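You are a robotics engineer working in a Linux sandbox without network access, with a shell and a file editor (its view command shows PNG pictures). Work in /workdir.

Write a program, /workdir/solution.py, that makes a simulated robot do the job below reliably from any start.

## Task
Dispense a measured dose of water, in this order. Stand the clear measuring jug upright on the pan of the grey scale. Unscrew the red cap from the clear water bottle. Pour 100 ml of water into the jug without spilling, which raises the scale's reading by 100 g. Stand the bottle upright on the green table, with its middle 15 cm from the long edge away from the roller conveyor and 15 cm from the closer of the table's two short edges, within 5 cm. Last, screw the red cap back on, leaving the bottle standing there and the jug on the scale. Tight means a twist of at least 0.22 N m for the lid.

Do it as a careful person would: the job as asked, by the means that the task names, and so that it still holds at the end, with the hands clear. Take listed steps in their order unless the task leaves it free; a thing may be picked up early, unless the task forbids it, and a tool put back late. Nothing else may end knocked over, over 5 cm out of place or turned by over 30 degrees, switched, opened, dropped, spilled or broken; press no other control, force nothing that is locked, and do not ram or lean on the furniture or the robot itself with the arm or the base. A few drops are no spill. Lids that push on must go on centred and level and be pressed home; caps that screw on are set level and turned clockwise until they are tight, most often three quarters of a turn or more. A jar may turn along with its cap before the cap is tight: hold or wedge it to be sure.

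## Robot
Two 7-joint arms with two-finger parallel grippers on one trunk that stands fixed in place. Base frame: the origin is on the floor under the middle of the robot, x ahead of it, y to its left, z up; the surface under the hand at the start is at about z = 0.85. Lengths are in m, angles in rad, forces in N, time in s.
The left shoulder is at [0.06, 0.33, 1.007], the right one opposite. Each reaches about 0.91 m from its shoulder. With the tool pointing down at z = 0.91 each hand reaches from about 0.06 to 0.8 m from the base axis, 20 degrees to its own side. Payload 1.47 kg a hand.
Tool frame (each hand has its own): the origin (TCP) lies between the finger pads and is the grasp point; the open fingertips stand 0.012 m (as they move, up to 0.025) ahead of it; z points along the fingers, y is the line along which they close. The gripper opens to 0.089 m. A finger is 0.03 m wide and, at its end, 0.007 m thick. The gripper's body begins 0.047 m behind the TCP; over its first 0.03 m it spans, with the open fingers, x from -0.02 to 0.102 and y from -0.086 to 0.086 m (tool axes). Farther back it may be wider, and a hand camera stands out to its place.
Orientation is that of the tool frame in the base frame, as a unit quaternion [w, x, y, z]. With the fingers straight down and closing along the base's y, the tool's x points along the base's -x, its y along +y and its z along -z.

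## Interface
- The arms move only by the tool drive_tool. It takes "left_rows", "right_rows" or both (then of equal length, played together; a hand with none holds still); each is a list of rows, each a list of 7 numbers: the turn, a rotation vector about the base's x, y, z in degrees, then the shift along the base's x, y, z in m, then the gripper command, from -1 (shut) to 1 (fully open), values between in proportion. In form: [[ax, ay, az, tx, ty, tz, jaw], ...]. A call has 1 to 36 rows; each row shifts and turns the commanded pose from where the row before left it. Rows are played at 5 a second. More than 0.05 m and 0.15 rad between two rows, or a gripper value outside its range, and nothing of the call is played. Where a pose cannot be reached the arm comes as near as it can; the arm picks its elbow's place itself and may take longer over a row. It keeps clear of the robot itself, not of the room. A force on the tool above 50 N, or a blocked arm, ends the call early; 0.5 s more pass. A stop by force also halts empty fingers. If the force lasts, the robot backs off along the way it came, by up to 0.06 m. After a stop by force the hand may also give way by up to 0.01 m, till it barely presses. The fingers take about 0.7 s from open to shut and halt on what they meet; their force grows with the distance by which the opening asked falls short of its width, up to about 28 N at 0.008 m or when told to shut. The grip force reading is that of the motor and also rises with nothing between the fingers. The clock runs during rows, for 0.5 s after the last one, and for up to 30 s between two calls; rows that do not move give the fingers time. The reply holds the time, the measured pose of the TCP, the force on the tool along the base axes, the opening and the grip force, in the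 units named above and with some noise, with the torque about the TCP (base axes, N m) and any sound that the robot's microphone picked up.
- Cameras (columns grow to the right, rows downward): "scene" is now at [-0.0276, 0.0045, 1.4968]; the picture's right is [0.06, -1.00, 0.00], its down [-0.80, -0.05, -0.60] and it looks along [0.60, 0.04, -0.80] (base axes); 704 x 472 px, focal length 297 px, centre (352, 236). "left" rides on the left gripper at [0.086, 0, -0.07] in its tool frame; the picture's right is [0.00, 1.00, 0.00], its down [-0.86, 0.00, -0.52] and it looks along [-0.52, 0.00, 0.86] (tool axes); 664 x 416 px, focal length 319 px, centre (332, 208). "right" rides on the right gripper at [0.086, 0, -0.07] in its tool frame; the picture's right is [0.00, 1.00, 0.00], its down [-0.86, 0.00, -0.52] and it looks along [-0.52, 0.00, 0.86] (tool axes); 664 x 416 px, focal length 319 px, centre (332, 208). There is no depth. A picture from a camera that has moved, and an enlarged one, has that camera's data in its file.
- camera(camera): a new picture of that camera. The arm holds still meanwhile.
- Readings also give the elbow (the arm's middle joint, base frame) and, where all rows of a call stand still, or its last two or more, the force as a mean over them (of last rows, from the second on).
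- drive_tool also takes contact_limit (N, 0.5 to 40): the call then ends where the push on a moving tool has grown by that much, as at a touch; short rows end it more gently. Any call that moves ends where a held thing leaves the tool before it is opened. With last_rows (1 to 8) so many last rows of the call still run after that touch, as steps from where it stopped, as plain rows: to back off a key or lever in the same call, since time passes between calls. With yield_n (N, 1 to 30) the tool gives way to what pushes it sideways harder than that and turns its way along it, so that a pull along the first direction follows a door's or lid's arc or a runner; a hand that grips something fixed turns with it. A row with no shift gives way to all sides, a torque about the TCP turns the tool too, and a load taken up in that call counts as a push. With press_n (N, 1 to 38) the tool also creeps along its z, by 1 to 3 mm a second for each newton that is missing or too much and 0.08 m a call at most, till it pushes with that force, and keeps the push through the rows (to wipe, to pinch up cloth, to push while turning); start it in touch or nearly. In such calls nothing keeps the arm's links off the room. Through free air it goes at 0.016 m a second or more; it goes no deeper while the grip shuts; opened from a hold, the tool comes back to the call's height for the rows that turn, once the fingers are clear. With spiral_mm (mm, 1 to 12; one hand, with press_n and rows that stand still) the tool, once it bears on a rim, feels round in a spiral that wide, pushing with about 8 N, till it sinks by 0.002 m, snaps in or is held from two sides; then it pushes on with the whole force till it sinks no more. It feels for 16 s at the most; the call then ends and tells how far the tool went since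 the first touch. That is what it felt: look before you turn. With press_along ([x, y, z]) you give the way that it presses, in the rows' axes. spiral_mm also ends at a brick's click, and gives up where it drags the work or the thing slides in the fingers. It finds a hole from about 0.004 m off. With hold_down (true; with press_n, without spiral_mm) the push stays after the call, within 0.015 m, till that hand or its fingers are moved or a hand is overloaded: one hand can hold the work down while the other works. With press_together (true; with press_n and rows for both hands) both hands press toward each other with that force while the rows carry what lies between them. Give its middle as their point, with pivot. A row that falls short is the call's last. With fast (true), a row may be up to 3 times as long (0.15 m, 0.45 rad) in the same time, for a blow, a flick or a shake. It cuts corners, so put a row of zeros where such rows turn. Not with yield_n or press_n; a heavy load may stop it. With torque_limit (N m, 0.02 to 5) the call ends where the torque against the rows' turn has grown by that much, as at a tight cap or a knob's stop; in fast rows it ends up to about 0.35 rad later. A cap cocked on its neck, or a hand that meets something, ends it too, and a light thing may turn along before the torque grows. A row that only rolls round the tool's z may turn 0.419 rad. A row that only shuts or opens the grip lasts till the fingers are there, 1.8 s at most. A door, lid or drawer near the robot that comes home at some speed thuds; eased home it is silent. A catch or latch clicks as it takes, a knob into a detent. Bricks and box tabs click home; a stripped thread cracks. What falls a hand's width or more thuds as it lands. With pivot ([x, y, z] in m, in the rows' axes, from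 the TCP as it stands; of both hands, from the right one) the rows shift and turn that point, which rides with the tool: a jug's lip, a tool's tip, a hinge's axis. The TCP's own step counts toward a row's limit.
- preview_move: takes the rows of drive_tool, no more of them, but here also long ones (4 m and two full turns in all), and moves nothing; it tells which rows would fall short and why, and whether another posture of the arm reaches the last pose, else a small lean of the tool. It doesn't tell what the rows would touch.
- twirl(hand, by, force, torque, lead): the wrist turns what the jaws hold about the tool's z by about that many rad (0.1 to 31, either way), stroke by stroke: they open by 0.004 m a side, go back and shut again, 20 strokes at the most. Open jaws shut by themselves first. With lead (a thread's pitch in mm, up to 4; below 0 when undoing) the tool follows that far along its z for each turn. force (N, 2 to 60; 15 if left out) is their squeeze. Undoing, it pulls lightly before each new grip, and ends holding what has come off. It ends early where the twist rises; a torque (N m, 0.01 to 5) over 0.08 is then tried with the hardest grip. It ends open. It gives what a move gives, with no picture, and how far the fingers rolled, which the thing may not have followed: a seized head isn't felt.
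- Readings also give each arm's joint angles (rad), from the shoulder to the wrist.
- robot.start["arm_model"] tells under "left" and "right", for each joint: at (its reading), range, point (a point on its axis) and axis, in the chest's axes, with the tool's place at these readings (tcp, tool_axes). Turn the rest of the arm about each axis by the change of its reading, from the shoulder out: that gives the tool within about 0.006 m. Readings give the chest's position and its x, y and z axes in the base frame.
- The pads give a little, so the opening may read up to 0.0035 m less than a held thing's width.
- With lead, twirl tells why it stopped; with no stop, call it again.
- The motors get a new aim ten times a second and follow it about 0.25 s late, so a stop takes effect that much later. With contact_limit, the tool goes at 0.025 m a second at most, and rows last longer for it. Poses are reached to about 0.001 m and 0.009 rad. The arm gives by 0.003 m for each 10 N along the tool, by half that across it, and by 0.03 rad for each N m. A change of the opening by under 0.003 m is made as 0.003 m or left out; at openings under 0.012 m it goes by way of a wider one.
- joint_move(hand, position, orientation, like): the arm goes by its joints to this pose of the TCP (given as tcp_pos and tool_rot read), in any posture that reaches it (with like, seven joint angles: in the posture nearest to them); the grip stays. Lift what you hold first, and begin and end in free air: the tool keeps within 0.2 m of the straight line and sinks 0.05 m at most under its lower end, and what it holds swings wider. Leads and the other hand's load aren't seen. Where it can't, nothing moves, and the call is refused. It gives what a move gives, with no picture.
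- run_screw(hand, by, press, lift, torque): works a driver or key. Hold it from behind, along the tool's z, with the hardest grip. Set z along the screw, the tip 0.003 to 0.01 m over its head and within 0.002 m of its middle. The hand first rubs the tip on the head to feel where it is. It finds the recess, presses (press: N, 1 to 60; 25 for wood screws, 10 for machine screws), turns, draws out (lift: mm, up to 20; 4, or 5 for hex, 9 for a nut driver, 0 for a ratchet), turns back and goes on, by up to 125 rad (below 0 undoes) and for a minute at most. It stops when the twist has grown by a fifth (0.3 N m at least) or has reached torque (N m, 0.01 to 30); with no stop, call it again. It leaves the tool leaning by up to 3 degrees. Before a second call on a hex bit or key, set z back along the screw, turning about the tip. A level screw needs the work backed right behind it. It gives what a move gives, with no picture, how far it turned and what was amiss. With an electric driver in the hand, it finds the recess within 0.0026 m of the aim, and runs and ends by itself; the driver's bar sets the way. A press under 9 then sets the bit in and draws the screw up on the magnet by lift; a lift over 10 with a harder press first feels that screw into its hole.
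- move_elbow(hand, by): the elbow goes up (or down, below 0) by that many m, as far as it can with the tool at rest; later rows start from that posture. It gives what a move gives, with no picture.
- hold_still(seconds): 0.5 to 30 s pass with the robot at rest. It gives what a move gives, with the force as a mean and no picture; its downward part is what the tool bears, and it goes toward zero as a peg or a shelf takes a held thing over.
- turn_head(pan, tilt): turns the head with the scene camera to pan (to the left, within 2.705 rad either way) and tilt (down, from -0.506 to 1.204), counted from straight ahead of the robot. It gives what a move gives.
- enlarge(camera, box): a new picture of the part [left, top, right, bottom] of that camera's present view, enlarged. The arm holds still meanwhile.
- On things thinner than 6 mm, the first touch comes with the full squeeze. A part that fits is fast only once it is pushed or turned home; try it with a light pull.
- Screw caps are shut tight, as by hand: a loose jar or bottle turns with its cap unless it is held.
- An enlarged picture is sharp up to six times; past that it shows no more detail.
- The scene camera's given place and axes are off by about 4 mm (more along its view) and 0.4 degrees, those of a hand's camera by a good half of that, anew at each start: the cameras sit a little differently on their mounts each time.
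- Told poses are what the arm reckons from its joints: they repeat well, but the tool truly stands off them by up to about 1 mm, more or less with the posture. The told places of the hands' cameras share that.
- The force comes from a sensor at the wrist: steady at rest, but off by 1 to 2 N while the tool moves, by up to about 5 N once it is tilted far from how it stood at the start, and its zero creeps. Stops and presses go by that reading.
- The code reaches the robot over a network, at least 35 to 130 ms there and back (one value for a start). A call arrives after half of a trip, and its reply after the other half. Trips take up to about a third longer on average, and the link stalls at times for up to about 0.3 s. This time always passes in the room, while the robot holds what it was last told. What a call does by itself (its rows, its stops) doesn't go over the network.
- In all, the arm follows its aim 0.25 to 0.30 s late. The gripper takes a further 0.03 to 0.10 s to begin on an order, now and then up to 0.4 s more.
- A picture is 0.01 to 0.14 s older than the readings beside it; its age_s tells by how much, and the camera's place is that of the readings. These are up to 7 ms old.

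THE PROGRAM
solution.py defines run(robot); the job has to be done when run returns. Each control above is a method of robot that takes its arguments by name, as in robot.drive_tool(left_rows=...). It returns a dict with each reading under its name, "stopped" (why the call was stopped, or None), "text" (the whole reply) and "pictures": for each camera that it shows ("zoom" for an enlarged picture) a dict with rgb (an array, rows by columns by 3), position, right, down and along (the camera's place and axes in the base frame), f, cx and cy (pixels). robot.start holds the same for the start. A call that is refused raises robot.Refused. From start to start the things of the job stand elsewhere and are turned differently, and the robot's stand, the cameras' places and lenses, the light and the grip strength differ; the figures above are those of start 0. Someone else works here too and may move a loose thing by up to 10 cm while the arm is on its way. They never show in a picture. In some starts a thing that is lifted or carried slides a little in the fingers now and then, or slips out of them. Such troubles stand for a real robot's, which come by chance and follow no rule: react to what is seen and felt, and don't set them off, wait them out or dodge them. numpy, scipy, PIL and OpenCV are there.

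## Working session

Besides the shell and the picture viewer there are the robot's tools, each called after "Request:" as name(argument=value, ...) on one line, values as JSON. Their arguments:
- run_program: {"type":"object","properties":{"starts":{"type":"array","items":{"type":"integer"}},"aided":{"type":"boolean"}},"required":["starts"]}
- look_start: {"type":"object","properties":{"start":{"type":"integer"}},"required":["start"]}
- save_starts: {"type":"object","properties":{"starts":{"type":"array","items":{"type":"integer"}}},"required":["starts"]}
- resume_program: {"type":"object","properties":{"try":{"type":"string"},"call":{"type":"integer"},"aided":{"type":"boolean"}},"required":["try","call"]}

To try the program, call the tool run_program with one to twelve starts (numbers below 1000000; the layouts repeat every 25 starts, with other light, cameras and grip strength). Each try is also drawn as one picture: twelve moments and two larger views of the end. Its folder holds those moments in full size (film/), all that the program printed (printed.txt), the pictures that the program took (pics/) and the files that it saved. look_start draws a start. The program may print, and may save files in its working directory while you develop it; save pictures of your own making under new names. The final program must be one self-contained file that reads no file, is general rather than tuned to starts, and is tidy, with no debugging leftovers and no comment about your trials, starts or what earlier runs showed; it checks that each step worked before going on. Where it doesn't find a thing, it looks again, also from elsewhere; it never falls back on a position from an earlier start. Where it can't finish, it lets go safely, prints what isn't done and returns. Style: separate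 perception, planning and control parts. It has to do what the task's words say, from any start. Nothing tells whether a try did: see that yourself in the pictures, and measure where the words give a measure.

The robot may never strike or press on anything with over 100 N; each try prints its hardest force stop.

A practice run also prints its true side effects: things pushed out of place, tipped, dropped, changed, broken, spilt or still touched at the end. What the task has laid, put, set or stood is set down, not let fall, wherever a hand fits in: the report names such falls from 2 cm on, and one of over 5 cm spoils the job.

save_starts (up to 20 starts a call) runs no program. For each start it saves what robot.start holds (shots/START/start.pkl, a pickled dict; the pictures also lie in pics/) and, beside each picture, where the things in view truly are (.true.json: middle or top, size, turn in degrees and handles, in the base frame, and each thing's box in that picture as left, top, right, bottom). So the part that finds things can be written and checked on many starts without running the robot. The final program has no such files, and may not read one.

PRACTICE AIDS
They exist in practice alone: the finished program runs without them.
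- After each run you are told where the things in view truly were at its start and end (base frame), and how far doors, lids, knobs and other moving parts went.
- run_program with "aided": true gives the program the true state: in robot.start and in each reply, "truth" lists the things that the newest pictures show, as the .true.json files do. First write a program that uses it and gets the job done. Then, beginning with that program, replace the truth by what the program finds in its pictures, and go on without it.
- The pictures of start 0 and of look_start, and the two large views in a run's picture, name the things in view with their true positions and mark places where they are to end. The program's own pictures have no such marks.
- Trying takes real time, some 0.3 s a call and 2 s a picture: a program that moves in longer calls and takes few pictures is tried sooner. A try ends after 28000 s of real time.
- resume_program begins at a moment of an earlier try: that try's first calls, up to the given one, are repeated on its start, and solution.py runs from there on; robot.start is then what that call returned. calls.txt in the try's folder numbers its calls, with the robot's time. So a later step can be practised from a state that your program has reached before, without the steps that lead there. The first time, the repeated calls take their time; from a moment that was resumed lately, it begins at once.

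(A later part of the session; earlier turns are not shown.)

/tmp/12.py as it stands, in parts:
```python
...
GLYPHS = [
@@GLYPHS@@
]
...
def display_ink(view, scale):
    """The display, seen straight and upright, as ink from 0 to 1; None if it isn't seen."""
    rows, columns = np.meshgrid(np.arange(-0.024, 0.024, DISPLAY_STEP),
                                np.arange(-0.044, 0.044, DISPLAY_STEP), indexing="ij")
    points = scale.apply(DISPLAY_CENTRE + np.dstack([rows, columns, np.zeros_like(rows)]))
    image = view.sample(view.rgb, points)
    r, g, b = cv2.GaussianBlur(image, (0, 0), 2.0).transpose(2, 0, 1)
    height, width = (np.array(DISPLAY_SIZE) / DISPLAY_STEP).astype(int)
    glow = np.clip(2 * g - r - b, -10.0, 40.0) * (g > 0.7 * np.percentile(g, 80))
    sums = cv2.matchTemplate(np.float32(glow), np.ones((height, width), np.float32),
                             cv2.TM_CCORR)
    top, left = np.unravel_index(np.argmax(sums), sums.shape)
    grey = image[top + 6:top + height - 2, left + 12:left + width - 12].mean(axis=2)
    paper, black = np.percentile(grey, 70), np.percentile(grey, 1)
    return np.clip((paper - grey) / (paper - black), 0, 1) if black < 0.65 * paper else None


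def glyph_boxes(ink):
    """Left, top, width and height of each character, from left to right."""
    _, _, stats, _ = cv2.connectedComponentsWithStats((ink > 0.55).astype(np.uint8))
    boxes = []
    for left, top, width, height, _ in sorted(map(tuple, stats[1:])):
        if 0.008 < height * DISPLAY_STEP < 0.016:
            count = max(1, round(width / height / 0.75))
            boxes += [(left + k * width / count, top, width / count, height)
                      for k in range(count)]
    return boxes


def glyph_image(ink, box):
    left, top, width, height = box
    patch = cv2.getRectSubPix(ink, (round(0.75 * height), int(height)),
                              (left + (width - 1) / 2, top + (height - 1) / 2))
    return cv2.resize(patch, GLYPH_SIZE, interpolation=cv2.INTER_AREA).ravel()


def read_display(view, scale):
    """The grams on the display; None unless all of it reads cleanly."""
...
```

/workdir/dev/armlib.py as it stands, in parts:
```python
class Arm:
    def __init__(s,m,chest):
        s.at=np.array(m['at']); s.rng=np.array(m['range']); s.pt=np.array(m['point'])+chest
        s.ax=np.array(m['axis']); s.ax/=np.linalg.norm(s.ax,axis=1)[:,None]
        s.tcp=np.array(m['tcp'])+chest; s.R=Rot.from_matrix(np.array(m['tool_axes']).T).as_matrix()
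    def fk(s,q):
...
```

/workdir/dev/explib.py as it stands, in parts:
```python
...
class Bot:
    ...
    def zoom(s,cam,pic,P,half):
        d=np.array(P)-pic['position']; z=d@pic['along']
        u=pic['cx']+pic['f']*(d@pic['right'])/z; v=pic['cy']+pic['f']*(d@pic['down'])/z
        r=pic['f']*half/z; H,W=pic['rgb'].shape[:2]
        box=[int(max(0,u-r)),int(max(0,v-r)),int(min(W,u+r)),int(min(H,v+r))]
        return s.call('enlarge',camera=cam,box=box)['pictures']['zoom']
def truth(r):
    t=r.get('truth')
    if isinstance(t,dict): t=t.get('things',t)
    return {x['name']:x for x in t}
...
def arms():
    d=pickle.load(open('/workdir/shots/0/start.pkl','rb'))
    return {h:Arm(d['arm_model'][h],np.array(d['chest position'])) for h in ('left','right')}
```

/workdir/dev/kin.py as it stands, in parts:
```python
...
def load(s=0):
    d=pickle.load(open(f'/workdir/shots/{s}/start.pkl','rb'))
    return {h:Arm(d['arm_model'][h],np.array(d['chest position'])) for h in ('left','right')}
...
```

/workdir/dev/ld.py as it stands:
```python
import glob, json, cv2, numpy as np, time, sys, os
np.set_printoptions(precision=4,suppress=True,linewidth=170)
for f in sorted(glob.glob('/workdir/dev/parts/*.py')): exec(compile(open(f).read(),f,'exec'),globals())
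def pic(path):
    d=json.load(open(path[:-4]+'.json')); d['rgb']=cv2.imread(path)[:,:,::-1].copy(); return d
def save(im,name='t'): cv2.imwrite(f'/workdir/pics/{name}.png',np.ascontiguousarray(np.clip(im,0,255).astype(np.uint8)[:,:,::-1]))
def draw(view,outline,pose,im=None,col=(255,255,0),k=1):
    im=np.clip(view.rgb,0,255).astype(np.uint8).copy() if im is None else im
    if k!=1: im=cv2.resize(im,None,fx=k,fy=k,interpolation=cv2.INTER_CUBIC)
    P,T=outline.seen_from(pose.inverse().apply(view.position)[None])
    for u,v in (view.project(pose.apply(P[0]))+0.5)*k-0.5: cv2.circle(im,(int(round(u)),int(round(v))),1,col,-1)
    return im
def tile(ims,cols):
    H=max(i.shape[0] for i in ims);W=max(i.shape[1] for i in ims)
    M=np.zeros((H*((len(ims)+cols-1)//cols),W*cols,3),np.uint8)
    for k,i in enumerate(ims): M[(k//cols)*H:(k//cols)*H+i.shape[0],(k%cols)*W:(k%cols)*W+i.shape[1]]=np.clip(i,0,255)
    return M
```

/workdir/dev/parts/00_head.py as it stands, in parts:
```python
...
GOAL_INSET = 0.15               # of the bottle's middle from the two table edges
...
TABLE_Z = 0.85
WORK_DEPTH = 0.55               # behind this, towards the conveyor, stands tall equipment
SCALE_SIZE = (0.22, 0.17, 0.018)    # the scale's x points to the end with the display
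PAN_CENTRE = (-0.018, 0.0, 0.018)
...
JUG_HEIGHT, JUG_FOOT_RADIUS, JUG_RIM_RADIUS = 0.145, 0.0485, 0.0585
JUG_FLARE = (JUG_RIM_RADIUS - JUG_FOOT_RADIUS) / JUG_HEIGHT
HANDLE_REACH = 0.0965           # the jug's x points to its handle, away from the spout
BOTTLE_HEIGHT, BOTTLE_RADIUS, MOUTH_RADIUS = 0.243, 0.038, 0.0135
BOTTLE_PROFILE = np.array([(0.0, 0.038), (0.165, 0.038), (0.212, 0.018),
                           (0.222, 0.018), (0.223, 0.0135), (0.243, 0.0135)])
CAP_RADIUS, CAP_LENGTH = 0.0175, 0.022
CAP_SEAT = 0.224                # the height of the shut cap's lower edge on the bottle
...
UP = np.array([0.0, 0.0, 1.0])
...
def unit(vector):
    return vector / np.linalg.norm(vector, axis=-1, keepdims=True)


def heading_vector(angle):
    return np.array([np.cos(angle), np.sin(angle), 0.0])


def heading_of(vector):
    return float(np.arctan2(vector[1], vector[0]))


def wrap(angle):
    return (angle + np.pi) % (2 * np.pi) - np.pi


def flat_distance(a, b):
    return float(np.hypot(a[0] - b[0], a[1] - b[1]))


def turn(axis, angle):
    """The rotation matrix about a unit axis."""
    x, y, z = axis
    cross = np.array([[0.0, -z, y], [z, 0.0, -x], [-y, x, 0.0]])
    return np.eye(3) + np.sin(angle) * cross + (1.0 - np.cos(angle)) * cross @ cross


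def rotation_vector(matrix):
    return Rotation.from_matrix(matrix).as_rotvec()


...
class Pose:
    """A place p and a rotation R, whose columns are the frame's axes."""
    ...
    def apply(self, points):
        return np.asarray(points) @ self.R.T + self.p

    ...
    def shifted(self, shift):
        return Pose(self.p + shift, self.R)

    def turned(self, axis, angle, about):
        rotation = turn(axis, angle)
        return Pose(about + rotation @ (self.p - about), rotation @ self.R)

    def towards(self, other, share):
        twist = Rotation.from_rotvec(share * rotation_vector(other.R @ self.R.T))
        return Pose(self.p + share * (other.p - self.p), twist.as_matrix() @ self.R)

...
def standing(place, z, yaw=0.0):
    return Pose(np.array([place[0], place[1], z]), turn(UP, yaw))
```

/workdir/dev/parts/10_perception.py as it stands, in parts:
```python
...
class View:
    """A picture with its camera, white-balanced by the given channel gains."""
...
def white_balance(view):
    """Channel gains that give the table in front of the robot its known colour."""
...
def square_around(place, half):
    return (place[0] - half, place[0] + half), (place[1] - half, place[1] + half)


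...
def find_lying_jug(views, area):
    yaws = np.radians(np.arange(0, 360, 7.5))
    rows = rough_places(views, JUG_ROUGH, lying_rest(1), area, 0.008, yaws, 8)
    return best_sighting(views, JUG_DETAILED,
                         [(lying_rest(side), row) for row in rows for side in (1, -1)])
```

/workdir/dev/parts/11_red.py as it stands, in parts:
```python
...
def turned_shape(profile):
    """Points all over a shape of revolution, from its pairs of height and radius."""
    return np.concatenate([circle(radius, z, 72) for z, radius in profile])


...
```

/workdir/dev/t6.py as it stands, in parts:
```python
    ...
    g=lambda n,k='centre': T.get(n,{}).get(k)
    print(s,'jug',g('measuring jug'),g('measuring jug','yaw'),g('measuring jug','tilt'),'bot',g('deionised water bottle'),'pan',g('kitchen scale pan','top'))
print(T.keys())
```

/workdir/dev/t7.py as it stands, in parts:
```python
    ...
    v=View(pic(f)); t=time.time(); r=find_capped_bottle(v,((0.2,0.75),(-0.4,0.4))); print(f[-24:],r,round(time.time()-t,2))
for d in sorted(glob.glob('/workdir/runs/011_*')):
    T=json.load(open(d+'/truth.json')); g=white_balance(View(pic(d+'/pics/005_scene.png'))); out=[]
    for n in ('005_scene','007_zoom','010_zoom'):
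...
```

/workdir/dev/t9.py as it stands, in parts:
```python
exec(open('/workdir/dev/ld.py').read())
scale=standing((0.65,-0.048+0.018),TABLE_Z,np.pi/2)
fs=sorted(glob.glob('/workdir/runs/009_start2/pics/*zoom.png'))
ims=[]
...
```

View /workdir/pics/t.png

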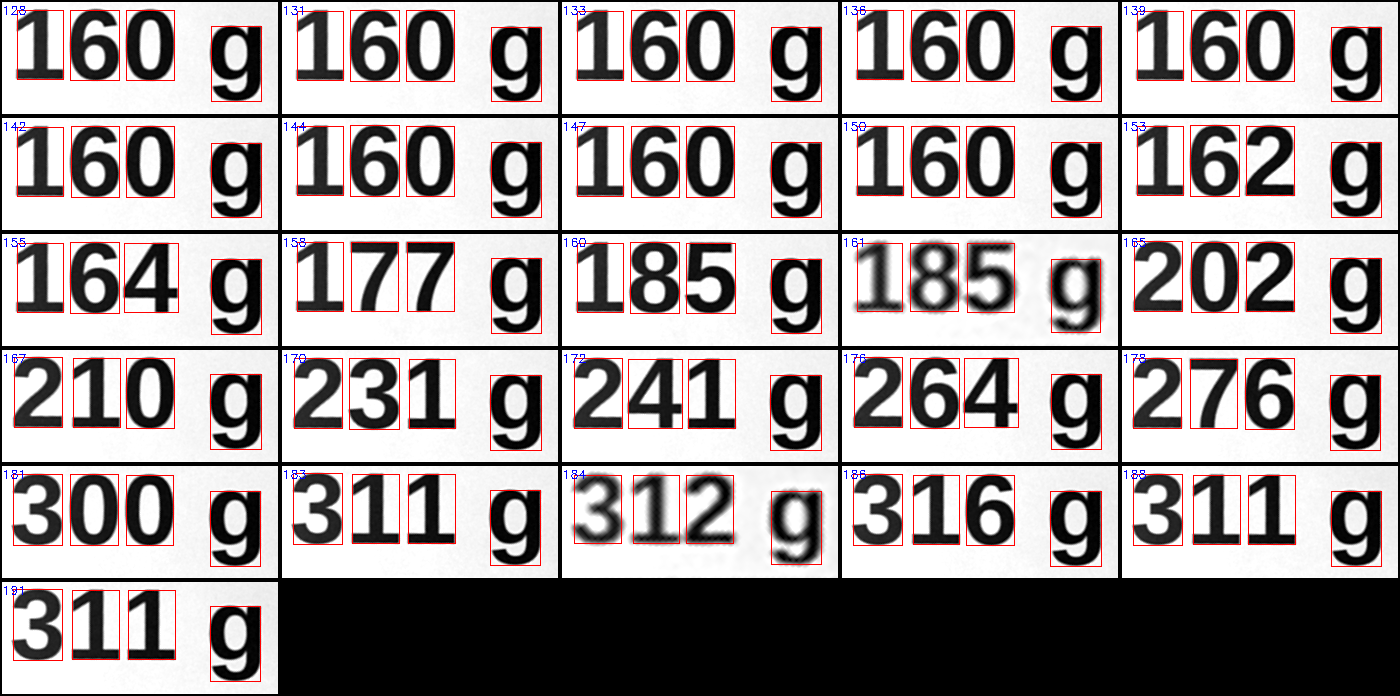

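```bash
cd /workdir; sed -i 's/top + 6:top + height - 2, left + 12:left + width - 12/top + 2:top + height - 6, left + 8:left + width - 8/' /tmp/12.py dev/parts/12_display.py; sed -i 's/0.008 < height \* DISPLAY_STEP < 0.016/0.011 < height * DISPLAY_STEP < 0.018/' /tmp/12.py dev/parts/12_display.py
cat > dev/t10.py <<'E'
exec(open('/workdir/dev/ld.py').read())
scale=standing((0.65,-0.048+0.018),TABLE_Z,np.pi/2)
lab={150:160,153:162,155:164,158:177,160:185,161:185,165:202,167:210,170:231,172:241,176:264,178:276,181:300,183:311,184:312,186:316}
G={d:[] for d in range(10)}
for k,n in lab.items():
    ink=display_ink(View(pic(f'/workdir/runs/009_start2/pics/{k}_zoom.png')),scale)
    for c,b in zip(str(n),glyph_boxes(ink)): G[int(c)].append(glyph_image(ink,b))
G[9]=[g[::-1] for g in G[6]]
L=['    "'+''.join(str(int(min(9,round(9.5*x)))) for x in np.mean(G[d],0))+'",' for d in range(10)]
open('/workdir/dev/parts/12_display.py','w').write(open('/tmp/12.py').read().replace('@@GLYPHS@@','\n'.join(L)))
exec(open('/workdir/dev/parts/12_display.py').read())
M=np.array([[int(c) for c in g] for g in GLYPHS],float); print(np.corrcoef(M).round(2))
t=time.time()
print([read_display(View(pic(f)),scale) for f in sorted(glob.glob('/workdir/runs/009_start2/pics/*zoom.png'))],time.time()-t)
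for d in sorted(glob.glob('/workdir/runs/011_*')):
    T=json.load(open(d+'/truth.json')); g=white_balance(View(pic(d+'/pics/005_scene.png')))
    print(read_display(View(pic(d+'/pics/009_zoom.png'),g),standing(np.array(T['kitchen scale pan']['top'])+[0,.018,0],TABLE_Z,np.pi/2)),end=' ')
E
python dev/t10.py
```

```text
[[ 1.   -0.23  0.21  0.46  0.23  0.46  0.73 -0.14  0.62  0.74]
 [-0.23  1.    0.44  0.2  -0.15  0.04 -0.06  0.35 -0.11 -0.02]
 [ 0.21  0.44  1.    0.58 -0.06  0.03  0.13  0.49  0.32  0.35]
 [ 0.46  0.2   0.58  1.    0.14  0.5   0.52  0.3   0.75  0.6 ]
 [ 0.23 -0.15 -0.06  0.14  1.    0.    0.25 -0.05  0.23  0.04]
 [ 0.46  0.04  0.03  0.5   0.    1.    0.71 -0.06  0.55  0.52]
 [ 0.73 -0.06  0.13  0.52  0.25  0.71  1.   -0.09  0.73  0.59]
 [-0.14  0.35  0.49  0.3  -0.05 -0.06 -0.09  1.    0.03  0.05]
 [ 0.62 -0.11  0.32  0.75  0.23  0.55  0.73  0.03  1.    0.61]
 [ 0.74 -0.02  0.35  0.6   0.04  0.52  0.59  0.05  0.61  1.  ]]
[None, 160, 160, 160, 160, 160, 160, 160, 160, 160, 160, 160, 160, 160, 160, 160, 160, 160, 160, 160, 160, 160, 160, 162, 164, 177, 185, 185, 202, 210, 231, 241, 264, 276, 300, 311, 312, 316, 311, 311] 1.3369417190551758
0 0 0 0 0 0 0 0 None 0 0 0 
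```

```bash
cd /workdir; cat dev/t5.py | head -40; cat > dev/parts/20_planning.py <<'E'

# ======================================================================================
# Planning
# ======================================================================================

CRUISE_Z = 1.17                 # a hand above this height clears all that is on the table
CARRY_HEIGHT = 0.045            # of a carried thing over the table
FULL_OPENING = 0.089
PINCH_OPENING, PINCH_DEPTH = 0.042, 0.023       # on the jug's wall, under its rim
BOTTLE_GRIP_HEIGHT, BOTTLE_GRIP_PITCH = 0.115, np.radians(6.0)
CAP_GRIP_HEIGHT = 0.030         # of the TCP over the cap's lower edge


def tool_rotation(heading, pitch, roll=0.0):
    """Fingers towards a heading and pitched down; without roll the camera is on top."""
    along = np.cos(pitch) * heading_vector(heading) - np.sin(pitch) * UP
    camera_side = np.sin(pitch) * heading_vector(heading) + np.cos(pitch) * UP
    return np.c_[camera_side, np.cross(along, camera_side), along] @ turn(UP, roll)


def backed_off(tool, distance):
    return tool.shifted(-distance * tool.R[:, 2])


def in_steps(waypoints, step, turn_step):
    """The poses after the first along straight moves between waypoints, in small steps."""
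    poses = []
    for start, end in zip(waypoints, waypoints[1:]):
        distance, angle = start.gap(end)
        count = int(np.ceil(max(distance / step, angle / turn_step, 1.0)))
        poses += [start.towards(end, (k + 1) / count) for k in range(count)]
    return poses


# ---- Arms and obstacles --------------------------------------------------------------

class ArmModel:
    """One arm's kinematics, as the robot tells them."""

    JOINT_MARGIN, WRIST_REACH = 0.15, 0.638
    SEEDS = [(base, 0.0, 0.0, 1.5, 0.0, 1.3, roll) for base in (0.5,) for roll in (0, 2, -2)]
    SIDEWAYS_SEEDS = [(1.2, 0.6, 0.0, 1.9, -2.0, 1.0, -0.6), (1.0, 0.2, 0.3, 1.0, -2.0, 1.0, -0.6)]

    def __init__(self, model, chest):
        self.readings = np.array(model["at"], float)
        self.limits = np.array(model["range"], float) + [self.JOINT_MARGIN, -self.JOINT_MARGIN]
        self.points = chest.apply(model["point"])
        self.axes = unit(np.array(model["axis"], float)) @ chest.R.T
        tool_axes = Rotation.from_matrix(np.array(model["tool_axes"]).T).as_matrix()
        self.tool = chest @ Pose(np.array(model["tcp"], float), tool_axes)
        self.shoulder = self.points[0]

    def forward(self, joints):
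        """The tool's pose, and a point and the axis of each joint."""
        moved, points, axes = Pose(np.zeros(3), np.eye(3)), [], []
        for point, axis, angle in zip(self.points, self.axes, joints - self.readings):
            points.append(moved.p + moved.R @ point)
            axes.append(moved.R @ axis)
            moved = moved.turned(axes[-1], angle, points[-1])
        return moved @ self.tool, np.array(points), np.array(axes)

    def inverse(self, target, seed, iterations=12):
        """Joint angles near a seed that reach a pose with ease; None if there are none."""
        joints = np.array(seed, float)
        for _ in range(iterations):
            tool, points, axes = self.forward(joints)
            error = np.r_[target.p - tool.p, 0.3 * rotation_vector(target.R @ tool.R.T)]
            if np.linalg.norm(error) < 0.001:
                stretch = np.linalg.norm(points[5] - self.shoulder)
                return joints if stretch < self.WRIST_REACH else None
            jacobian = np.r_[np.cross(axes, tool.p - points).T, 0.3 * axes.T]
            change = jacobian.T @ np.linalg.solve(jacobian @ jacobian.T + 1e-4 * np.eye(6), error)
            joints = np.clip(joints + change / max(1.0, np.abs(change).max() / 0.4), *self.limits.T)
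        return None

    def posture(self, target, seeds=None):
        for seed in seeds or self.SEEDS:
            joints = self.inverse(target, seed, iterations=40)
            if joints is not None:
                return joints
        return None

    def follow(self, joints, poses):
        """The joint angles at each of a row of close poses; None if one is out of reach."""
        postures = []
        for pose in poses:
            joints = self.inverse(pose, joints)
            if joints is None:
                return None
            postures.append(joints)
        return postures

    def spheres(self, postures):
        """Rows of x, y, z and radius that cover the forearm in each posture."""
        shares = np.linspace(0.0, 1.0, 7)[:, None]
        joints = [self.forward(posture)[1] for posture in postures]
        centres = np.concatenate([at[3] + shares * (at[5] - at[3]) for at in joints])
        return np.c_[centres, np.full(len(centres), 0.06)]


def hand_spheres(tools, opening):
    """Rows of x, y, z and radius that cover the hand and its camera at each tool pose."""
    half = opening / 2
    rows = [(0, 0, -0.11, 0.045), (0, 0, -0.15, 0.042), (0, 0, -0.19, 0.045),
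            (0, 0, -0.24, 0.05), (-0.045, 0, -0.12, 0.026), (0.05, 0, -0.09, 0.025),
            (0.092, 0, -0.08, 0.022)]
    for side in (1, -1):
        rows += [(0, side * (half + 0.003), 0.005, 0.017), (0, side * (half + 0.01), -0.03, 0.018),
                 (0, side * (half + 0.021), -0.065, 0.024), (0, side * 0.025, -0.072, 0.026)]
    return placed_spheres(tools, np.array(rows))


def placed_spheres(poses, spheres):
    return np.concatenate([np.c_[pose.apply(spheres[:, :3]), spheres[:, 3]] for pose in poses])


def as_spheres(points, radius):
    return np.c_[points, np.full(len(points), radius)]


JUG_SPHERES = as_spheres(np.r_[
    turned_shape([(z, JUG_FOOT_RADIUS + JUG_FLARE * z) for z in (0.0, 0.07, JUG_HEIGHT)])[::4],
    [(HANDLE_REACH, 0.0, z) for z in (0.04, 0.08, 0.125)], [(-0.07, 0.0, JUG_HEIGHT)]], 0.004)
BOTTLE_SPHERES = as_spheres(turned_shape(
    [(z, np.interp(z, *BOTTLE_PROFILE.T)) for z in np.linspace(0, BOTTLE_HEIGHT, 10)])[::6], 0.002)


@dataclass
class Solid:
    """A box, or a cylinder about z, between two corners in a frame."""
    frame: Pose
    low: tuple
    high: tuple
    is_round: bool = False

    def distance(self, points):
        middle, half = np.add(self.high, self.low) / 2, np.subtract(self.high, self.low) / 2
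        beyond = np.abs(self.frame.inverse().apply(points) - middle)
        if self.is_round:
            beyond = np.c_[np.hypot(beyond[:, 0], beyond[:, 1]), beyond[:, 2]]
            half = half[1:]
        beyond = beyond - half
        return np.linalg.norm(np.maximum(beyond, 0), axis=1) + np.minimum(beyond.max(axis=1), 0)


def cylinder(frame, radius, low, high):
    return Solid(frame, (-radius, -radius, low), (radius, radius, high), is_round=True)


def clearance(spheres, solids):
    return min(float((solid.distance(spheres[:, :3]) - spheres[:, 3]).min()) for solid in solids)


def crowding(gap):
    """The cost of passing something at a distance; infinite where it would touch."""
    return np.inf if gap < 0.004 else 60.0 * max(0.0, 0.035 - gap)


@dataclass
class Scene:
    """Where things were last seen."""
    table: Pose
    scale: Pose = None
    jug: Pose = None
    bottle: Pose = None

    @property
    def work_area(self):
        x, y, _ = self.table.p
        return (x - 0.01, x + WORK_DEPTH), (y - 0.01, y + WORK_WIDTH)

    @property
    def pan(self):
        return self.scale.apply(PAN_CENTRE)

    @property
    def goal(self):
        return self.table.apply([GOAL_INSET, GOAL_INSET, 0.0])

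    def equipment(self):
        return [Solid(self.table, low, high) for low, high in EQUIPMENT_ZONES]

    def surfaces(self):
        half = np.array(SCALE_SIZE) / 2
        return [Solid(self.table, (0.0, 0.0, -0.8), (1.0, 2.0, 0.0)),
                Solid(self.table, *CLUTTER_ZONE),
                Solid(self.scale, (-half[0], -half[1], 0.0), (half[0], half[1], 0.021))]

    def jug_solids(self):
        return [cylinder(self.jug, JUG_RIM_RADIUS, 0.0, JUG_HEIGHT),
                Solid(self.jug, (-0.072, -0.012, 0.125), (0.0, 0.012, JUG_HEIGHT)),
                Solid(self.jug, (0.0, -0.011, 0.035), (HANDLE_REACH + 0.006, 0.011, 0.137))]

    def bottle_solids(self):
        return [cylinder(self.bottle, BOTTLE_RADIUS, 0.0, 0.19),
                cylinder(self.bottle, 0.025, 0.19, CAP_SEAT + CAP_LENGTH)]


@dataclass
class Route:
    """Waypoints of a tool, with the joint angles at the first and the last."""
    waypoints: list
    first_joints: np.ndarray
    last_joints: np.ndarray
    cost: float

    def backwards(self):
        return Route(self.waypoints[::-1], self.last_joints, self.first_joints, self.cost)


def checked_route(arm, joints, waypoints, opening, solids):
    """The route from the given joint angles on; None where it is blocked or out of reach."""
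    poses = [waypoints[0]] + in_steps(waypoints, 0.03, 0.2)
    gap = clearance(hand_spheres(poses, opening), solids)
    postures = arm.follow(joints, poses) if np.isfinite(crowding(gap)) else None
    if postures is None:
        return None
    cost = crowding(min(gap, clearance(arm.spheres(postures), solids)))
    return Route(waypoints, postures[0], postures[-1], cost) if np.isfinite(cost) else None


def cheapest(candidates, patience=4):
    """The cheapest of the first few candidates that exist; None if none does."""
    found = itertools.islice((item for item in candidates if item is not None), patience)
    return min(found, key=lambda item: item.cost, default=None)


def way_out(arm, joints, tool, distance, opening, solids):
    """A route from a grasp: back along the fingers, then up to the cruising height."""
    clear = backed_off(tool, distance)
    spheres = hand_spheres([clear], opening)
    rise = max(0.0, CRUISE_Z - (spheres[:, 2] - spheres[:, 3]).min()) * UP
    inward = unit((arm.shoulder - clear.p) * [1.0, 1.0, 0.0])
    return cheapest((checked_route(arm, joints, [tool, clear, clear.shifted(rise + pull * inward)],
                                   opening, solids) for pull in (0.0, 0.05, 0.1, -0.05)), 1)


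def detours(start, end):
    """Polylines from one place to another, the shorter ones first."""
    across = heading_vector(heading_of(end - start) + np.pi / 2)
    yield [start, end]
    for offset in (0.05, -0.05, 0.1, -0.1, 0.16, -0.16):
        for share in (0.5, 0.1, 0.9):
            yield [start, start + share * (end - start) + offset * across, end]


def carried_poses(start, end, line, spheres, middle):
    """A thing's poses from start to end, its middle along a line, low over the table."""
    lengths = np.r_[0.0, np.cumsum([flat_distance(a, b) + 1e-6 for a, b in zip(line, line[1:])])]
    shares = np.union1d(np.linspace(0.0, 1.0, 9), lengths / lengths[-1])
    poses = []
    for share in shares:
        rotation = start.towards(end, share).R
        place = [np.interp(share * lengths[-1], lengths, axis) for axis in np.transpose(line)]
        foot = np.array(place) - rotation @ middle
        foot[2] = TABLE_Z + CARRY_HEIGHT - (spheres[:, :3] @ rotation[2]).min()
        poses.append(Pose(foot, rotation))
    return poses


def carry_route(arm, joints, grip, start, end, spheres, opening, surfaces, obstacles):
    """The tool's route that lifts a thing, takes it round obstacles and holds it over end."""
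    middle = np.array([0.0, 0.0, spheres[:, 2].max() / 2])
    near = min(0.02, clearance(placed_spheres([start, end], spheres), obstacles) - 0.002)

    def along(line):
        poses = carried_poses(start, end, line, spheres, middle)
        gap = clearance(placed_spheres(poses, spheres), obstacles)
        route = gap > near and checked_route(arm, joints, [pose @ grip for pose in [start] + poses],
                                             opening, surfaces + obstacles)
        if not route:
            return None
        route.cost += crowding(max(gap, 0.005)) + 2.0 * sum(map(flat_distance, line, line[1:]))
        return route

    return cheapest(map(along, detours(start.apply(middle), end.apply(middle))))


# ---- The jug -------------------------------------------------------------------------

def jug_pinch(azimuth, lean, facing):
    """The tool's pose in the jug's frame with one finger inside the wall and one outside.

    The camera looks round the rim one way or the other, and the hand leans back from it.
    """
    outward = heading_vector(azimuth)
    height = JUG_HEIGHT - PINCH_DEPTH
    place = (JUG_FOOT_RADIUS + JUG_FLARE * height - 0.001) * outward + height * UP
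    flare = turn(heading_vector(azimuth + np.pi / 2), np.arctan(JUG_FLARE))
    return Pose(place, flare @ tool_rotation(azimuth + facing * np.pi / 2, np.pi / 2 - lean))


def jug_yaws(scene, grip, arm):
    """Turns of the jug on the pan that keep its handle off the display and the pouring side.

    Those come first at which the hand points away from its shoulder.
    """
    yaws = scene.scale.yaw + np.radians(np.r_[np.arange(60, 121, 15), np.arange(-135, -59, 15)])
    reach = heading_of(scene.pan - arm.shoulder)
    return sorted(yaws, key=lambda yaw: abs(wrap(yaw + grip.yaw - reach)))


def jug_delivery(arm, joints, scene, grip):
    """The route that carries the gripped jug over the pan."""
    surfaces, obstacles = scene.surfaces(), scene.equipment() + scene.bottle_solids()

    def to(yaw):
        end = standing(scene.pan, scene.pan[2], yaw)
        down = arm.posture(end @ grip)
        if down is None or not way_out(arm, down, end @ grip, 0.06, PINCH_OPENING, obstacles):
            return None
        route = carry_route(arm, joints, grip, scene.jug, end, JUG_SPHERES, PINCH_OPENING,
                            surfaces, obstacles)
        if route:
            route.cost += 0.2 * scene.jug.gap(end)[1]
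        return route

    return cheapest(map(to, jug_yaws(scene, grip, arm)[:5]), patience=2)


@dataclass
class JugGrasp:
    side: str
    grip: Pose
    approach: Route
    cost: float


def plan_jug_grasp(arms, scene):
    """A pinch on the jug's rim, clear of spout and handle, from which the pan is in reach."""
    solids = scene.surfaces() + scene.equipment() + scene.bottle_solids()
    options = []
    for side, degrees, way, lean, facing in itertools.product(
            arms, range(45, 136, 15), (1, -1), np.radians([10, 25, 40]), (1, -1)):
        grip = jug_pinch(way * np.radians(degrees), lean, facing)
        tool = scene.jug @ grip
        gap = clearance(hand_spheres([tool, backed_off(tool, 0.06)], PINCH_OPENING), solids)
        wrist = backed_off(tool, 0.25).p - arms[side].shoulder
        swing = abs(wrap(tool.yaw - heading_of(wrist)))
        cost = (crowding(gap) + 0.3 * swing + 2.0 * abs(np.linalg.norm(wrist) - 0.45)
                + abs(lean - np.radians(22)) + 0.002 * abs(degrees - 90) + (side == "right") * 0.3)
        if np.isfinite(cost):
            options.append((cost, side, grip))

    def grasp(option):
        cost, side, grip = option
        arm, tool = arms[side], scene.jug @ grip
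        joints = arm.posture(tool)
        leave = joints is not None and way_out(arm, joints, tool, 0.06, PINCH_OPENING, solids)
        carry = leave and jug_delivery(arm, joints, scene, grip)
        return JugGrasp(side, grip, leave.backwards(), cost + leave.cost + carry.cost) if carry else None

    return cheapest(map(grasp, sorted(options, key=lambda option: option[0])))


# ---- The bottle ----------------------------------------------------------------------

# The tool in the frame of the held bottle, whose x is the way that the fingers point.  The
# camera hangs below, which leaves the room over the cap to the other hand.
BOTTLE_GRIP = Pose(BOTTLE_GRIP_HEIGHT * UP, tool_rotation(0.0, BOTTLE_GRIP_PITCH, np.pi))
LIP = np.array([0.0, MOUTH_RADIUS, BOTTLE_HEIGHT])      # the bottle is tipped to its left
BOTTLE_STANDOFF = 0.10


def plan_bottle_grasp(arm, scene):
    """The approach to a grasp round the bottle's body."""
    solids = scene.surfaces() + scene.equipment() + scene.jug_solids()
    reach = heading_of(scene.bottle.p - arm.shoulder)

    def from_heading(degrees):
        tool = standing(scene.bottle.p, TABLE_Z, reach + np.radians(degrees)) @ BOTTLE_GRIP
        joints = arm.posture(tool, arm.SIDEWAYS_SEEDS)
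        if joints is None:
            return None
        route = way_out(arm, joints, tool, BOTTLE_STANDOFF, FULL_OPENING, solids)
        if route:
            route.cost += 0.005 * abs(degrees - 30)
        return route and route.backwards()

    return cheapest(map(from_heading, (30, 40, 22, 50, 60, 70, 14, 80, 90)))


def bottle_route(arm, joints, scene, grip, start, end):
    """The route that carries the upright bottle to a pose over end."""
    return carry_route(arm, joints, grip, start, end, BOTTLE_SPHERES, 2 * BOTTLE_RADIUS,
                       scene.surfaces(), scene.equipment() + scene.jug_solids())


def pouring_pose(jug, heading, tilt):
    """The bottle's pose at a tilt: its lip comes in over the jug, its body clears the rim."""
    rotation = turn(UP, heading) @ turn((-1.0, 0.0, 0.0), tilt)
    way = heading_vector(heading + np.pi / 2)
    over_rim = np.interp(tilt, np.radians([0.0, 42.0]), [-0.08, 0.045])
    heights = np.linspace(0.0, BOTTLE_HEIGHT, 120)
    underside = np.c_[np.zeros(120), np.interp(heights, *BOTTLE_PROFILE.T), heights]
    underside = (underside - LIP) @ rotation.T
    outside_rim = np.maximum(0.0, -underside @ way - over_rim - 0.02)
    over_jug = jug.p[2] + JUG_HEIGHT + 0.018 - (underside[:, 2] + 2.0 * outside_rim).min()
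    over_table = TABLE_Z + CARRY_HEIGHT - underside[:, 2].min()
    lip = np.r_[jug.p[:2], max(over_jug, over_table)] + (over_rim - JUG_RIM_RADIUS) * way
    return Pose(lip - rotation @ LIP, rotation)


def tilting_path(jug, heading, grip, start, end):
    count = 1 + int(np.ceil(abs(end - start) / np.radians(3.0)))
    return [pouring_pose(jug, heading, tilt) @ grip for tilt in np.linspace(start, end, count)]


MAX_TILT = np.radians(104.0)


def plan_pour(arm, joints, scene, grip, bottle):
    """The heading to pour at, and the route that takes the bottle beside the jug."""
    solids = scene.surfaces() + scene.equipment() + scene.jug_solids()
    reach = heading_of(scene.jug.p - arm.shoulder)
    for degrees in (14, 22, 6, 30, 38, -2):
        heading = reach + np.radians(degrees)
        route = bottle_route(arm, joints, scene, grip, bottle, pouring_pose(scene.jug, heading, 0))
        tilting = tilting_path(scene.jug, heading, grip, 0.0, MAX_TILT)
        if route and checked_route(arm, route.last_joints, tilting, 2 * BOTTLE_RADIUS, solids):
            return heading, route
    return None


def water_kept(tilts):
    """The grams of water that stay in the bottle at each tilt."""
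    step = 0.002
    x, y, z = np.meshgrid(*[np.arange(-0.039, 0.04, step)] * 2, np.arange(0.003, BOTTLE_HEIGHT, step))
    within = np.hypot(x, y) < np.interp(z, *BOTTLE_PROFILE.T) - 0.001
    y, z = y[within] - LIP[1], z[within] - LIP[2]
    return np.array([np.clip(0.5 + (y * np.sin(tilt) - z * np.cos(tilt)) / step, 0, 1).sum()
                     for tilt in tilts]) * step ** 3 * 1e6


def over_cap(foot, heading, height=0.0):
    """The tool's pose on the shut cap of a bottle, or some way above that."""
    return Pose(foot + (CAP_SEAT + CAP_GRIP_HEIGHT + height) * UP, tool_rotation(heading, np.pi / 2))


def reading_poses(arm, scene, mount):
    """Tool poses, with joint angles, from which the hand's camera sees display and jug."""
    for back, aside, height, heading in ((0.12, 0.02, 0.5, 40), (0.18, 0.04, 0.5, 40),
                                         (0.05, 0.05, 0.48, 40), (0.22, 0.0, 0.5, 30)):
        rotation = tool_rotation(np.radians(heading), np.radians(55.0))
        camera = scene.scale.apply(np.add(PAN_CENTRE, (aside, back, height)))
        tool = Pose(camera - rotation @ mount, rotation)
        joints = arm.posture(tool)
        if joints is not None:
            yield tool, joints
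E
python - <<'E'
s=open('/workdir/dev/parts/00_head.py').read()
s=s.replace('''WORK_DEPTH = 0.55               # behind this, towards the conveyor, stands tall equipment
''','''WORK_DEPTH, WORK_WIDTH = 0.55, 0.80     # of the part of the table that the job uses
# Boxes to keep out of, from the table's corner: its back, the machine, the loose tubes.
EQUIPMENT_ZONES = [((0.55, 0.0, 0.0), (1.0, 2.0, 0.25)), ((0.455, 0.52, 0.0), (1.0, 2.0, 0.16))]
CLUTTER_ZONE = ((0.0, 0.66, 0.0), (1.0, 2.0, 0.04))
''')
open('/workdir/dev/parts/00_head.py','w').write(s)
E
cat > dev/layouts.py <<'E'
import pickle
def layout(s):
    T={}
    for f in glob.glob(f'/workdir/shots/{s}/pics/*.true.json')+glob.glob(f'/workdir/shots/{s}/*.true.json'):
        t=json.load(open(f)); t=t.get('things',t) if isinstance(t,dict) else t
        for x in t: T[x['name']]=x
    pan=np.array(T['kitchen scale pan']['top']); j=T['measuring jug']; y=np.radians(j['yaw'])
    sc=Scene(standing(pan-[0.36,0.352,0],TABLE_Z),standing(pan+[0,0.018,0],TABLE_Z,np.pi/2))
    sc.bottle=standing(T['deionised water bottle']['centre'],TABLE_Z)
    if j['tilt']<5: sc.jug=standing(np.array(j['centre'])-0.0155*heading_vector(y),TABLE_Z,y)
    else:
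        d='/workdir/runs/011_start3/pics/'; sc.jug=find_lying_jug([View(pic(d+'008_zoom.png'))],square_around(j['centre'],0.05)).pose
    return sc
_d=pickle.load(open('/workdir/shots/0/start.pkl','rb'))
ARMS={h:ArmModel(_d['arm_model'][h],Pose(np.array(_d['chest position']),np.eye(3))) for h in ('left','right')}
E
cat > dev/t11.py <<'E'
exec(open('/workdir/dev/ld.py').read()); exec(open('/workdir/dev/layouts.py').read())
T=np.radians(np.arange(20,110,5.)); print(dict(zip(np.degrees(T).round(),water_kept(T).round())))
for s in range(25):
    sc=layout(s); t=time.time(); g=plan_jug_grasp(ARMS,sc); t1=time.time()-t
    if g is None: print(s,'no jug plan',t1); continue
    c=jug_delivery(ARMS[g.side],g.approach.last_joints,sc,g.grip); end=c.waypoints[-1]@g.grip.inverse()
    print(s,g.side,'%.1fs cost %.2f'%(t1,g.cost),'az %.0f lean %.0f'%(np.degrees(heading_of(g.grip.p)),180-np.degrees(g.grip.tilt)),'yaw %.0f->%.0f'%(np.degrees(sc.jug.yaw),np.degrees(end.yaw)),g.approach.last_joints.round(1),end=' | ')
    sc.jug=standing(sc.pan,sc.pan[2],end.yaw); t=time.time(); b=plan_bottle_grasp(ARMS['left'],sc)
    if b is None: print('no bottle'); continue
    bot=b.waypoints[-1]@BOTTLE_GRIP.inverse(); p=plan_pour(ARMS['left'],b.last_joints,sc,BOTTLE_GRIP,bot)
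    print('h %.0f c %.2f'%(np.degrees(bot.yaw),b.cost),b.last_joints.round(1),p and 'pour %.0f c %.2f'%(np.degrees(p[0]),p[1].cost),len(list(reading_poses(ARMS['right'],sc,np.array([0.086,0,-0.07])))),'%.1fs'%(time.time()-t))
E
python dev/t11.py
```

```text
from ld import *
ims=[]
for D in sorted(glob.glob('/workdir/runs/011_start*')):
    T=json.load(open(D+'/truth.json')); sc=pic(sorted(glob.glob(D+'/pics/*scene.png'))[-1]); g=white_balance(View(sc)); V=View(sc,g)
    Z=[View(pic(f),g) for f in sorted(glob.glob(D+'/pics/*zoom.png'))]
    pan=np.array(T['kitchen scale pan']['top']); J=T['measuring jug']; yaw=np.radians(J['yaw']); ax=np.array(J['centre'])-0.0155*heading_vector(yaw)
    t0=time.time(); tb=find_table(V); t1=time.time()
    s=find_scale([V],((0.35,0.85),(-0.35,0.45))); s2=find_scale([Z[3]],square_around(s.pose.p,0.02)); t2=time.time()
    j=find_upright_jug([Z[0]],((0.25,0.72),(-0.1,0.42)),TABLE_Z); t3=time.time()
    l=find_lying_jug([Z[0]],((0.25,0.72),(-0.1,0.42))); t4=time.time()
    j2=find_upright_jug([Z[2]],square_around(ax,0.03),TABLE_Z) if J['tilt']<10 else find_lying_jug([Z[2]],square_around(ax,0.03))
    print(D[-7:],'tab',(tb.p-pan)[:2]+[0.36,0.352],round(tb.yaw,3),'sc',(s2.pose.apply(PAN_CENTRE)-pan)[:2],round(np.degrees(s2.pose.yaw)),'%.2f %.2f'%(s.quality,s2.quality),'jug',(j.pose.p-ax)[:2],round(np.degrees(wrap(j.pose.yaw-yaw))),'%.2f ly %.2f'%(j.quality,l.quality),(j2.pose.p-ax)[:2],round(np.degrees(wrap(j2.pose.yaw-yaw))),'%.2f'%j2.quality,'t %.1f %.1f %.1f'%(t2-t1,t3-t2,t4-t3))
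    if D.endswith(('t3','t7','14','18')): ims.append(draw(Z[2],JUG_DETAILED,j2.pose))
save(tile(ims,2))
{np.float64(20.0): np.float64(820.0), np.float64(25.0): np.float64(819.0), np.float64(30.0): np.float64(819.0), np.float64(35.0): np.float64(818.0), np.float64(40.0): np.float64(817.0), np.float64(45.0): np.float64(815.0), np.float64(50.0): np.float64(813.0), np.float64(55.0): np.float64(809.0), np.float64(60.0): np.float64(798.0), np.float64(65.0): np.float64(778.0), np.float64(70.0): np.float64(743.0), np.float64(75.0): np.float64(682.0), np.float64(80.0): np.float64(560.0), np.float64(85.0): np.float64(387.0), np.float64(90.0): np.float64(212.0), np.float64(95.0): np.float64(67.0), np.float64(100.0): np.float64(12.0), np.float64(105.0): np.float64(0.0)}
0 right 0.7s cost 1.43 az 75 lean 25 yaw 89->30 [ 0.9 -0.3  0.3  2.5  0.1  0.5 -0.2] | h -20 c 1.51 [ 1.2  0.2 -0.1  2.3 -2.2  1.  -0.5] None 4 0.4s
1 left 0.7s cost 1.27 az 105 lean 25 yaw -88->-45 [ 0.5 -0.3 -0.4  2.4  0.4  1.  -1.4] | h -28 c 1.51 [ 1.3  0.3 -0.   2.2 -2.2  1.  -0.5] None 4 0.4s
2 left 0.8s cost 1.07 az 120 lean 25 yaw 120->150 [ 0.5 -0.5  0.1  2.7 -0.1  0.6  0.2] | h -27 c 1.51 [ 1.2  0.6 -0.   1.8 -2.2  0.9 -0.6] None 4 0.3s
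3 left 1.0s cost 3.80 az -90 lean 40 yaw 137->165 [-0.2  0.2  1.1  2.8 -2.2  1.8  1.7] | h -12 c 1.51 [ 1.2 -0.  -0.1  2.6 -2.2  1.1 -0.5] None 4 0.5s
4 left 0.8s cost 1.07 az -60 lean 25 yaw -60->-45 [ 0.5 -0.6  0.1  2.7 -0.1  0.6  0.1] | h -15 c 1.51 [ 1.1  0.2 -0.1  2.2 -2.2  1.  -0.5] None 4 0.4s
5 left 0.7s cost 1.15 az 45 lean 25 yaw 24->15 [ 0.4 -0.8 -0.1  2.8  0.   0.7 -0.1] | h -23 c 1.51 [ 1.2  0.4 -0.1  2.  -2.2  0.9 -0.6] None 4 0.4s
6 left 0.6s cost 0.76 az 90 lean 25 yaw -12->-15 [ 0.4 -0.5 -0.1  2.7 -0.   0.5  0.1] | h -15 c 1.51 [ 1.1  0.2 -0.1  2.3 -2.2  1.  -0.5] None 4 0.4s
7 left 0.7s cost 1.11 az -45 lean 25 yaw -95->-45 [ 0.5 -0.2 -0.3  2.3  0.3  0.6 -1. ] | h -15 c 1.51 [ 1.1  0.2 -0.1  2.3 -2.2  1.  -0.5] None 4 0.4s
8 left 0.6s cost 0.98 az 135 lean 25 yaw 89->150 [ 0.7 -0.5  0.2  2.6  0.   0.5  0. ] | h -25 c 1.51 [ 1.2  0.4 -0.   2.  -2.2  0.9 -0.6] None 4 0.3s
9 left 0.7s cost 1.19 az -135 lean 11 yaw -140->-150 [ 0.3 -0.5 -0.2  2.5 -0.   0.9 -0. ] | h -9 c 1.51 [ 1.1 -0.  -0.1  2.6 -2.2  1.1 -0.5] None 4 0.5s
10 left 0.9s cost 0.91 az -105 lean 25 yaw 4->-0 [ 0.4 -0.3  0.   2.5 -0.3  0.5  0.4] | h -26 c 1.51 [ 1.1  0.7 -0.   1.5 -2.1  0.8 -0.7] None 4 0.7s
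11 left 0.7s cost 1.10 az -60 lean 25 yaw -55->-45 [ 0.4 -0.8  0.   2.8 -0.1  0.7  0.1] | h -18 c 1.51 [ 1.2  0.1 -0.1  2.4 -2.2  1.  -0.5] None 4 0.6s
12 left 0.8s cost 1.00 az 135 lean 25 yaw 103->150 [ 0.5 -0.5  0.1  2.7 -0.1  0.6  0. ] | h -24 c 1.51 [ 1.2  0.2 -0.1  2.3 -2.2  1.  -0.5] None 4 0.5s
13 left 0.8s cost 0.73 az -105 lean 25 yaw -176->180 [ 0.3 -0.4 -0.2  2.6  0.   0.5 -0. ] | h -16 c 1.51 [ 1.2 -0.1 -0.1  2.7 -2.2  1.1 -0.5] None 4 0.5s
14 left 0.6s cost 0.89 az -135 lean 25 yaw 48->30 [ 0.4 -0.1  0.2  2.3 -0.4  0.7  0.9] | h -24 c 1.51 [ 1.2  0.4 -0.   2.  -2.2  0.9 -0.6] None 4 0.5s
15 left 0.6s cost 0.80 az 60 lean 25 yaw 13->-0 [ 0.4 -0.3 -0.2  2.5  0.1  0.5 -0.1] | h -23 c 1.51 [ 1.3 -0.1 -0.   2.7 -2.1  1.1 -0.5] None 4 0.5s
16 left 0.7s cost 0.87 az -135 lean 25 yaw -165->-165 [ 0.6 -0.4  0.   2.6  0.1  0.5 -0. ] | h -26 c 1.51 [ 1.2  0.4 -0.   2.1 -2.2  1.  -0.5] None 4 0.4s
17 left 0.6s cost 0.93 az -135 lean 25 yaw -158->-165 [ 0.5 -0.6  0.   2.8  0.   0.6  0.1] | h -21 c 1.51 [ 1.2  0.  -0.1  2.5 -2.2  1.1 -0.5] None 4 0.4s
18 left 0.7s cost 1.15 az 60 lean 25 yaw -168->-165 [ 0.4 -0.8  0.   2.8 -0.2  0.7  0.2] | h -21 c 1.51 [ 1.2  0.2 -0.1  2.3 -2.2  1.  -0.5] None 4 0.4s
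19 right 0.6s cost 1.09 az -90 lean 25 yaw -125->-150 [ 0.7  0.1  0.3  2.1 -0.2  0.5  0.1] | h -18 c 1.51 [ 1.1  0.3 -0.1  2.1 -2.2  1.  -0.5] None 4 0.4s
20 left 0.9s cost 1.00 az 45 lean 25 yaw 27->30 [ 0.4 -0.5 -0.1  2.7  0.   0.6  0.1] | h -26 c 1.51 [ 1.2  0.4 -0.   2.  -2.2  0.9 -0.6] None 4 0.7s
21 left 1.1s cost 1.13 az 90 lean 11 yaw -8->-15 [ 0.3 -0.6 -0.2  2.6 -0.   0.9  0.1] | h -25 c 1.51 [ 1.2  0.5 -0.   1.8 -2.2  0.9 -0.6] None 4 0.6s
22 left 1.1s cost 0.75 az 45 lean 25 yaw 42->30 [ 0.3 -0.1 -0.2  2.3  0.1  0.5 -0. ] | h -18 c 1.51 [ 1.1  0.5 -0.1  1.9 -2.2  0.9 -0.6] None 4 0.6s
23 left 0.8s cost 0.73 az -90 lean 25 yaw 147->150 [ 0.5 -0.4 -0.1  2.6  0.1  0.5 -0.2] | h -17 c 1.51 [ 1.2  0.2 -0.1  2.3 -2.2  1.  -0.5] None 4 0.5s
24 left 0.9s cost 1.01 az 120 lean 25 yaw 123->150 [ 0.5 -0.4  0.1  2.6 -0.1  0.6  0.2] | h -13 c 1.51 [ 1.   0.5 -0.1  1.8 -2.2  0.8 -0.6] None 4 0.4s
```

```bash
cd /workdir; cat > dev/t12.py <<'E'
exec(open('/workdir/dev/ld.py').read()); exec(open('/workdir/dev/layouts.py').read())
sc=layout(2); sc.jug=standing(sc.pan,sc.pan[2],np.radians(150)); arm=ARMS['left']
b=plan_bottle_grasp(arm,sc); bot=b.waypoints[-1]@BOTTLE_GRIP.inverse(); h=np.radians(-20)
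r=bottle_route(arm,b.last_joints,sc,BOTTLE_GRIP,bot,pouring_pose(sc.jug,h,0)); print(r and r.cost)
q=b.last_joints if r is None else r.last_joints
for d in range(0,106,8):
    P=pouring_pose(sc.jug,h,np.radians(d)); t=P@BOTTLE_GRIP; q2=arm.inverse(t,q,40); q=q if q2 is None else q2
    hs=hand_spheres([t],0.076)
    print(d,P.apply(LIP),t.p,q2,'hand',[round(clearance(hs,s),3) for s in (sc.surfaces(),sc.equipment(),sc.jug_solids())],'bot',round(clearance(placed_spheres([P],BOTTLE_SPHERES),sc.jug_solids()),3))
E
python dev/t12.py
```

```text
1.842776006093961
0 [ 0.6026 -0.1781  1.203 ] [ 0.598  -0.1908  1.075 ] [ 0.9701  0.4428 -0.1351  1.6297 -2.1422  0.5912 -0.7901] hand [0.111, 0.206, 0.064] bot 0.053
8 [ 0.6108 -0.1558  1.1835] [ 0.6001 -0.1851  1.0587] [ 0.9473  0.4482 -0.119   1.6573 -2.2147  0.5961 -0.5816] hand [0.098, 0.204, 0.042] bot 0.053
16 [ 0.6189 -0.1334  1.1597] [ 0.6024 -0.1787  1.0404] [ 0.9223  0.4593 -0.0998  1.6873 -2.298   0.617  -0.3635] hand [0.087, 0.202, 0.024] bot 0.045
24 [ 0.6271 -0.111   1.1329] [ 0.605  -0.1715  1.0215] [ 0.8936  0.4719 -0.0774  1.7186 -2.3799  0.6434 -0.1484] hand [0.074, 0.201, 0.015] bot 0.03
32 [ 0.6352 -0.0887  1.1335] [ 0.6081 -0.1632  1.0321] [ 0.8592  0.4421 -0.0583  1.7337 -2.4189  0.6254  0.0041] hand [0.09, 0.198, 0.009] bot 0.025
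40 [ 0.6433 -0.0663  1.139 ] [ 0.6117 -0.1533  1.0497] [ 0.8218  0.4032 -0.0405  1.7442 -2.453   0.5973  0.1499] hand [0.11, 0.196, 0.004] bot 0.028
48 [ 0.6454 -0.0607  1.1219] [ 0.6098 -0.1586  1.0463] [ 0.8046  0.4149 -0.0112  1.7421 -2.4755  0.6166  0.3027] hand [0.112, 0.199, 0.012] bot 0.024
56 [ 0.6454 -0.0607  1.1038] [ 0.6065 -0.1675  1.0435] [ 0.7932  0.4308  0.0194  1.7353 -2.4851  0.642   0.442 ] hand [0.103, 0.204, 0.026] bot 0.025
64 [ 0.6454 -0.0607  1.0897] [ 0.604  -0.1744  1.0457] [ 0.7797  0.4384  0.0479  1.7275 -2.4914  0.6593  0.5747] hand [0.101, 0.208, 0.038] bot 0.024
72 [ 0.6454 -0.0607  1.0767] [ 0.6023 -0.179   1.0499] [ 0.7642  0.441   0.075   1.7225 -2.499   0.6742  0.7077] hand [0.102, 0.212, 0.049] bot 0.027
80 [ 0.6454 -0.0607  1.0636] [ 0.6015 -0.1813  1.0547] [ 0.7465  0.4403  0.1008  1.7215 -2.5092  0.6891  0.8435] hand [0.104, 0.215, 0.057] bot 0.026
88 [ 0.6454 -0.0607  1.0524] [ 0.6015 -0.1813  1.0614] [ 0.7265  0.434   0.1249  1.7233 -2.5193  0.7005  0.9791] hand [0.11, 0.217, 0.064] bot 0.023
96 [ 0.6454 -0.0607  1.0425] [ 0.6023 -0.179   1.0693] [ 0.7042  0.4232  0.1474  1.7283 -2.5302  0.7095  1.1162] hand [0.118, 0.215, 0.068] bot 0.021
104 [ 0.6454 -0.0607  1.033 ] [ 0.604  -0.1743  1.0771] [ 0.6797  0.4097  0.1683  1.7372 -2.5428  0.7181  1.2566] hand [0.126, 0.212, 0.069] bot 0.018
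```

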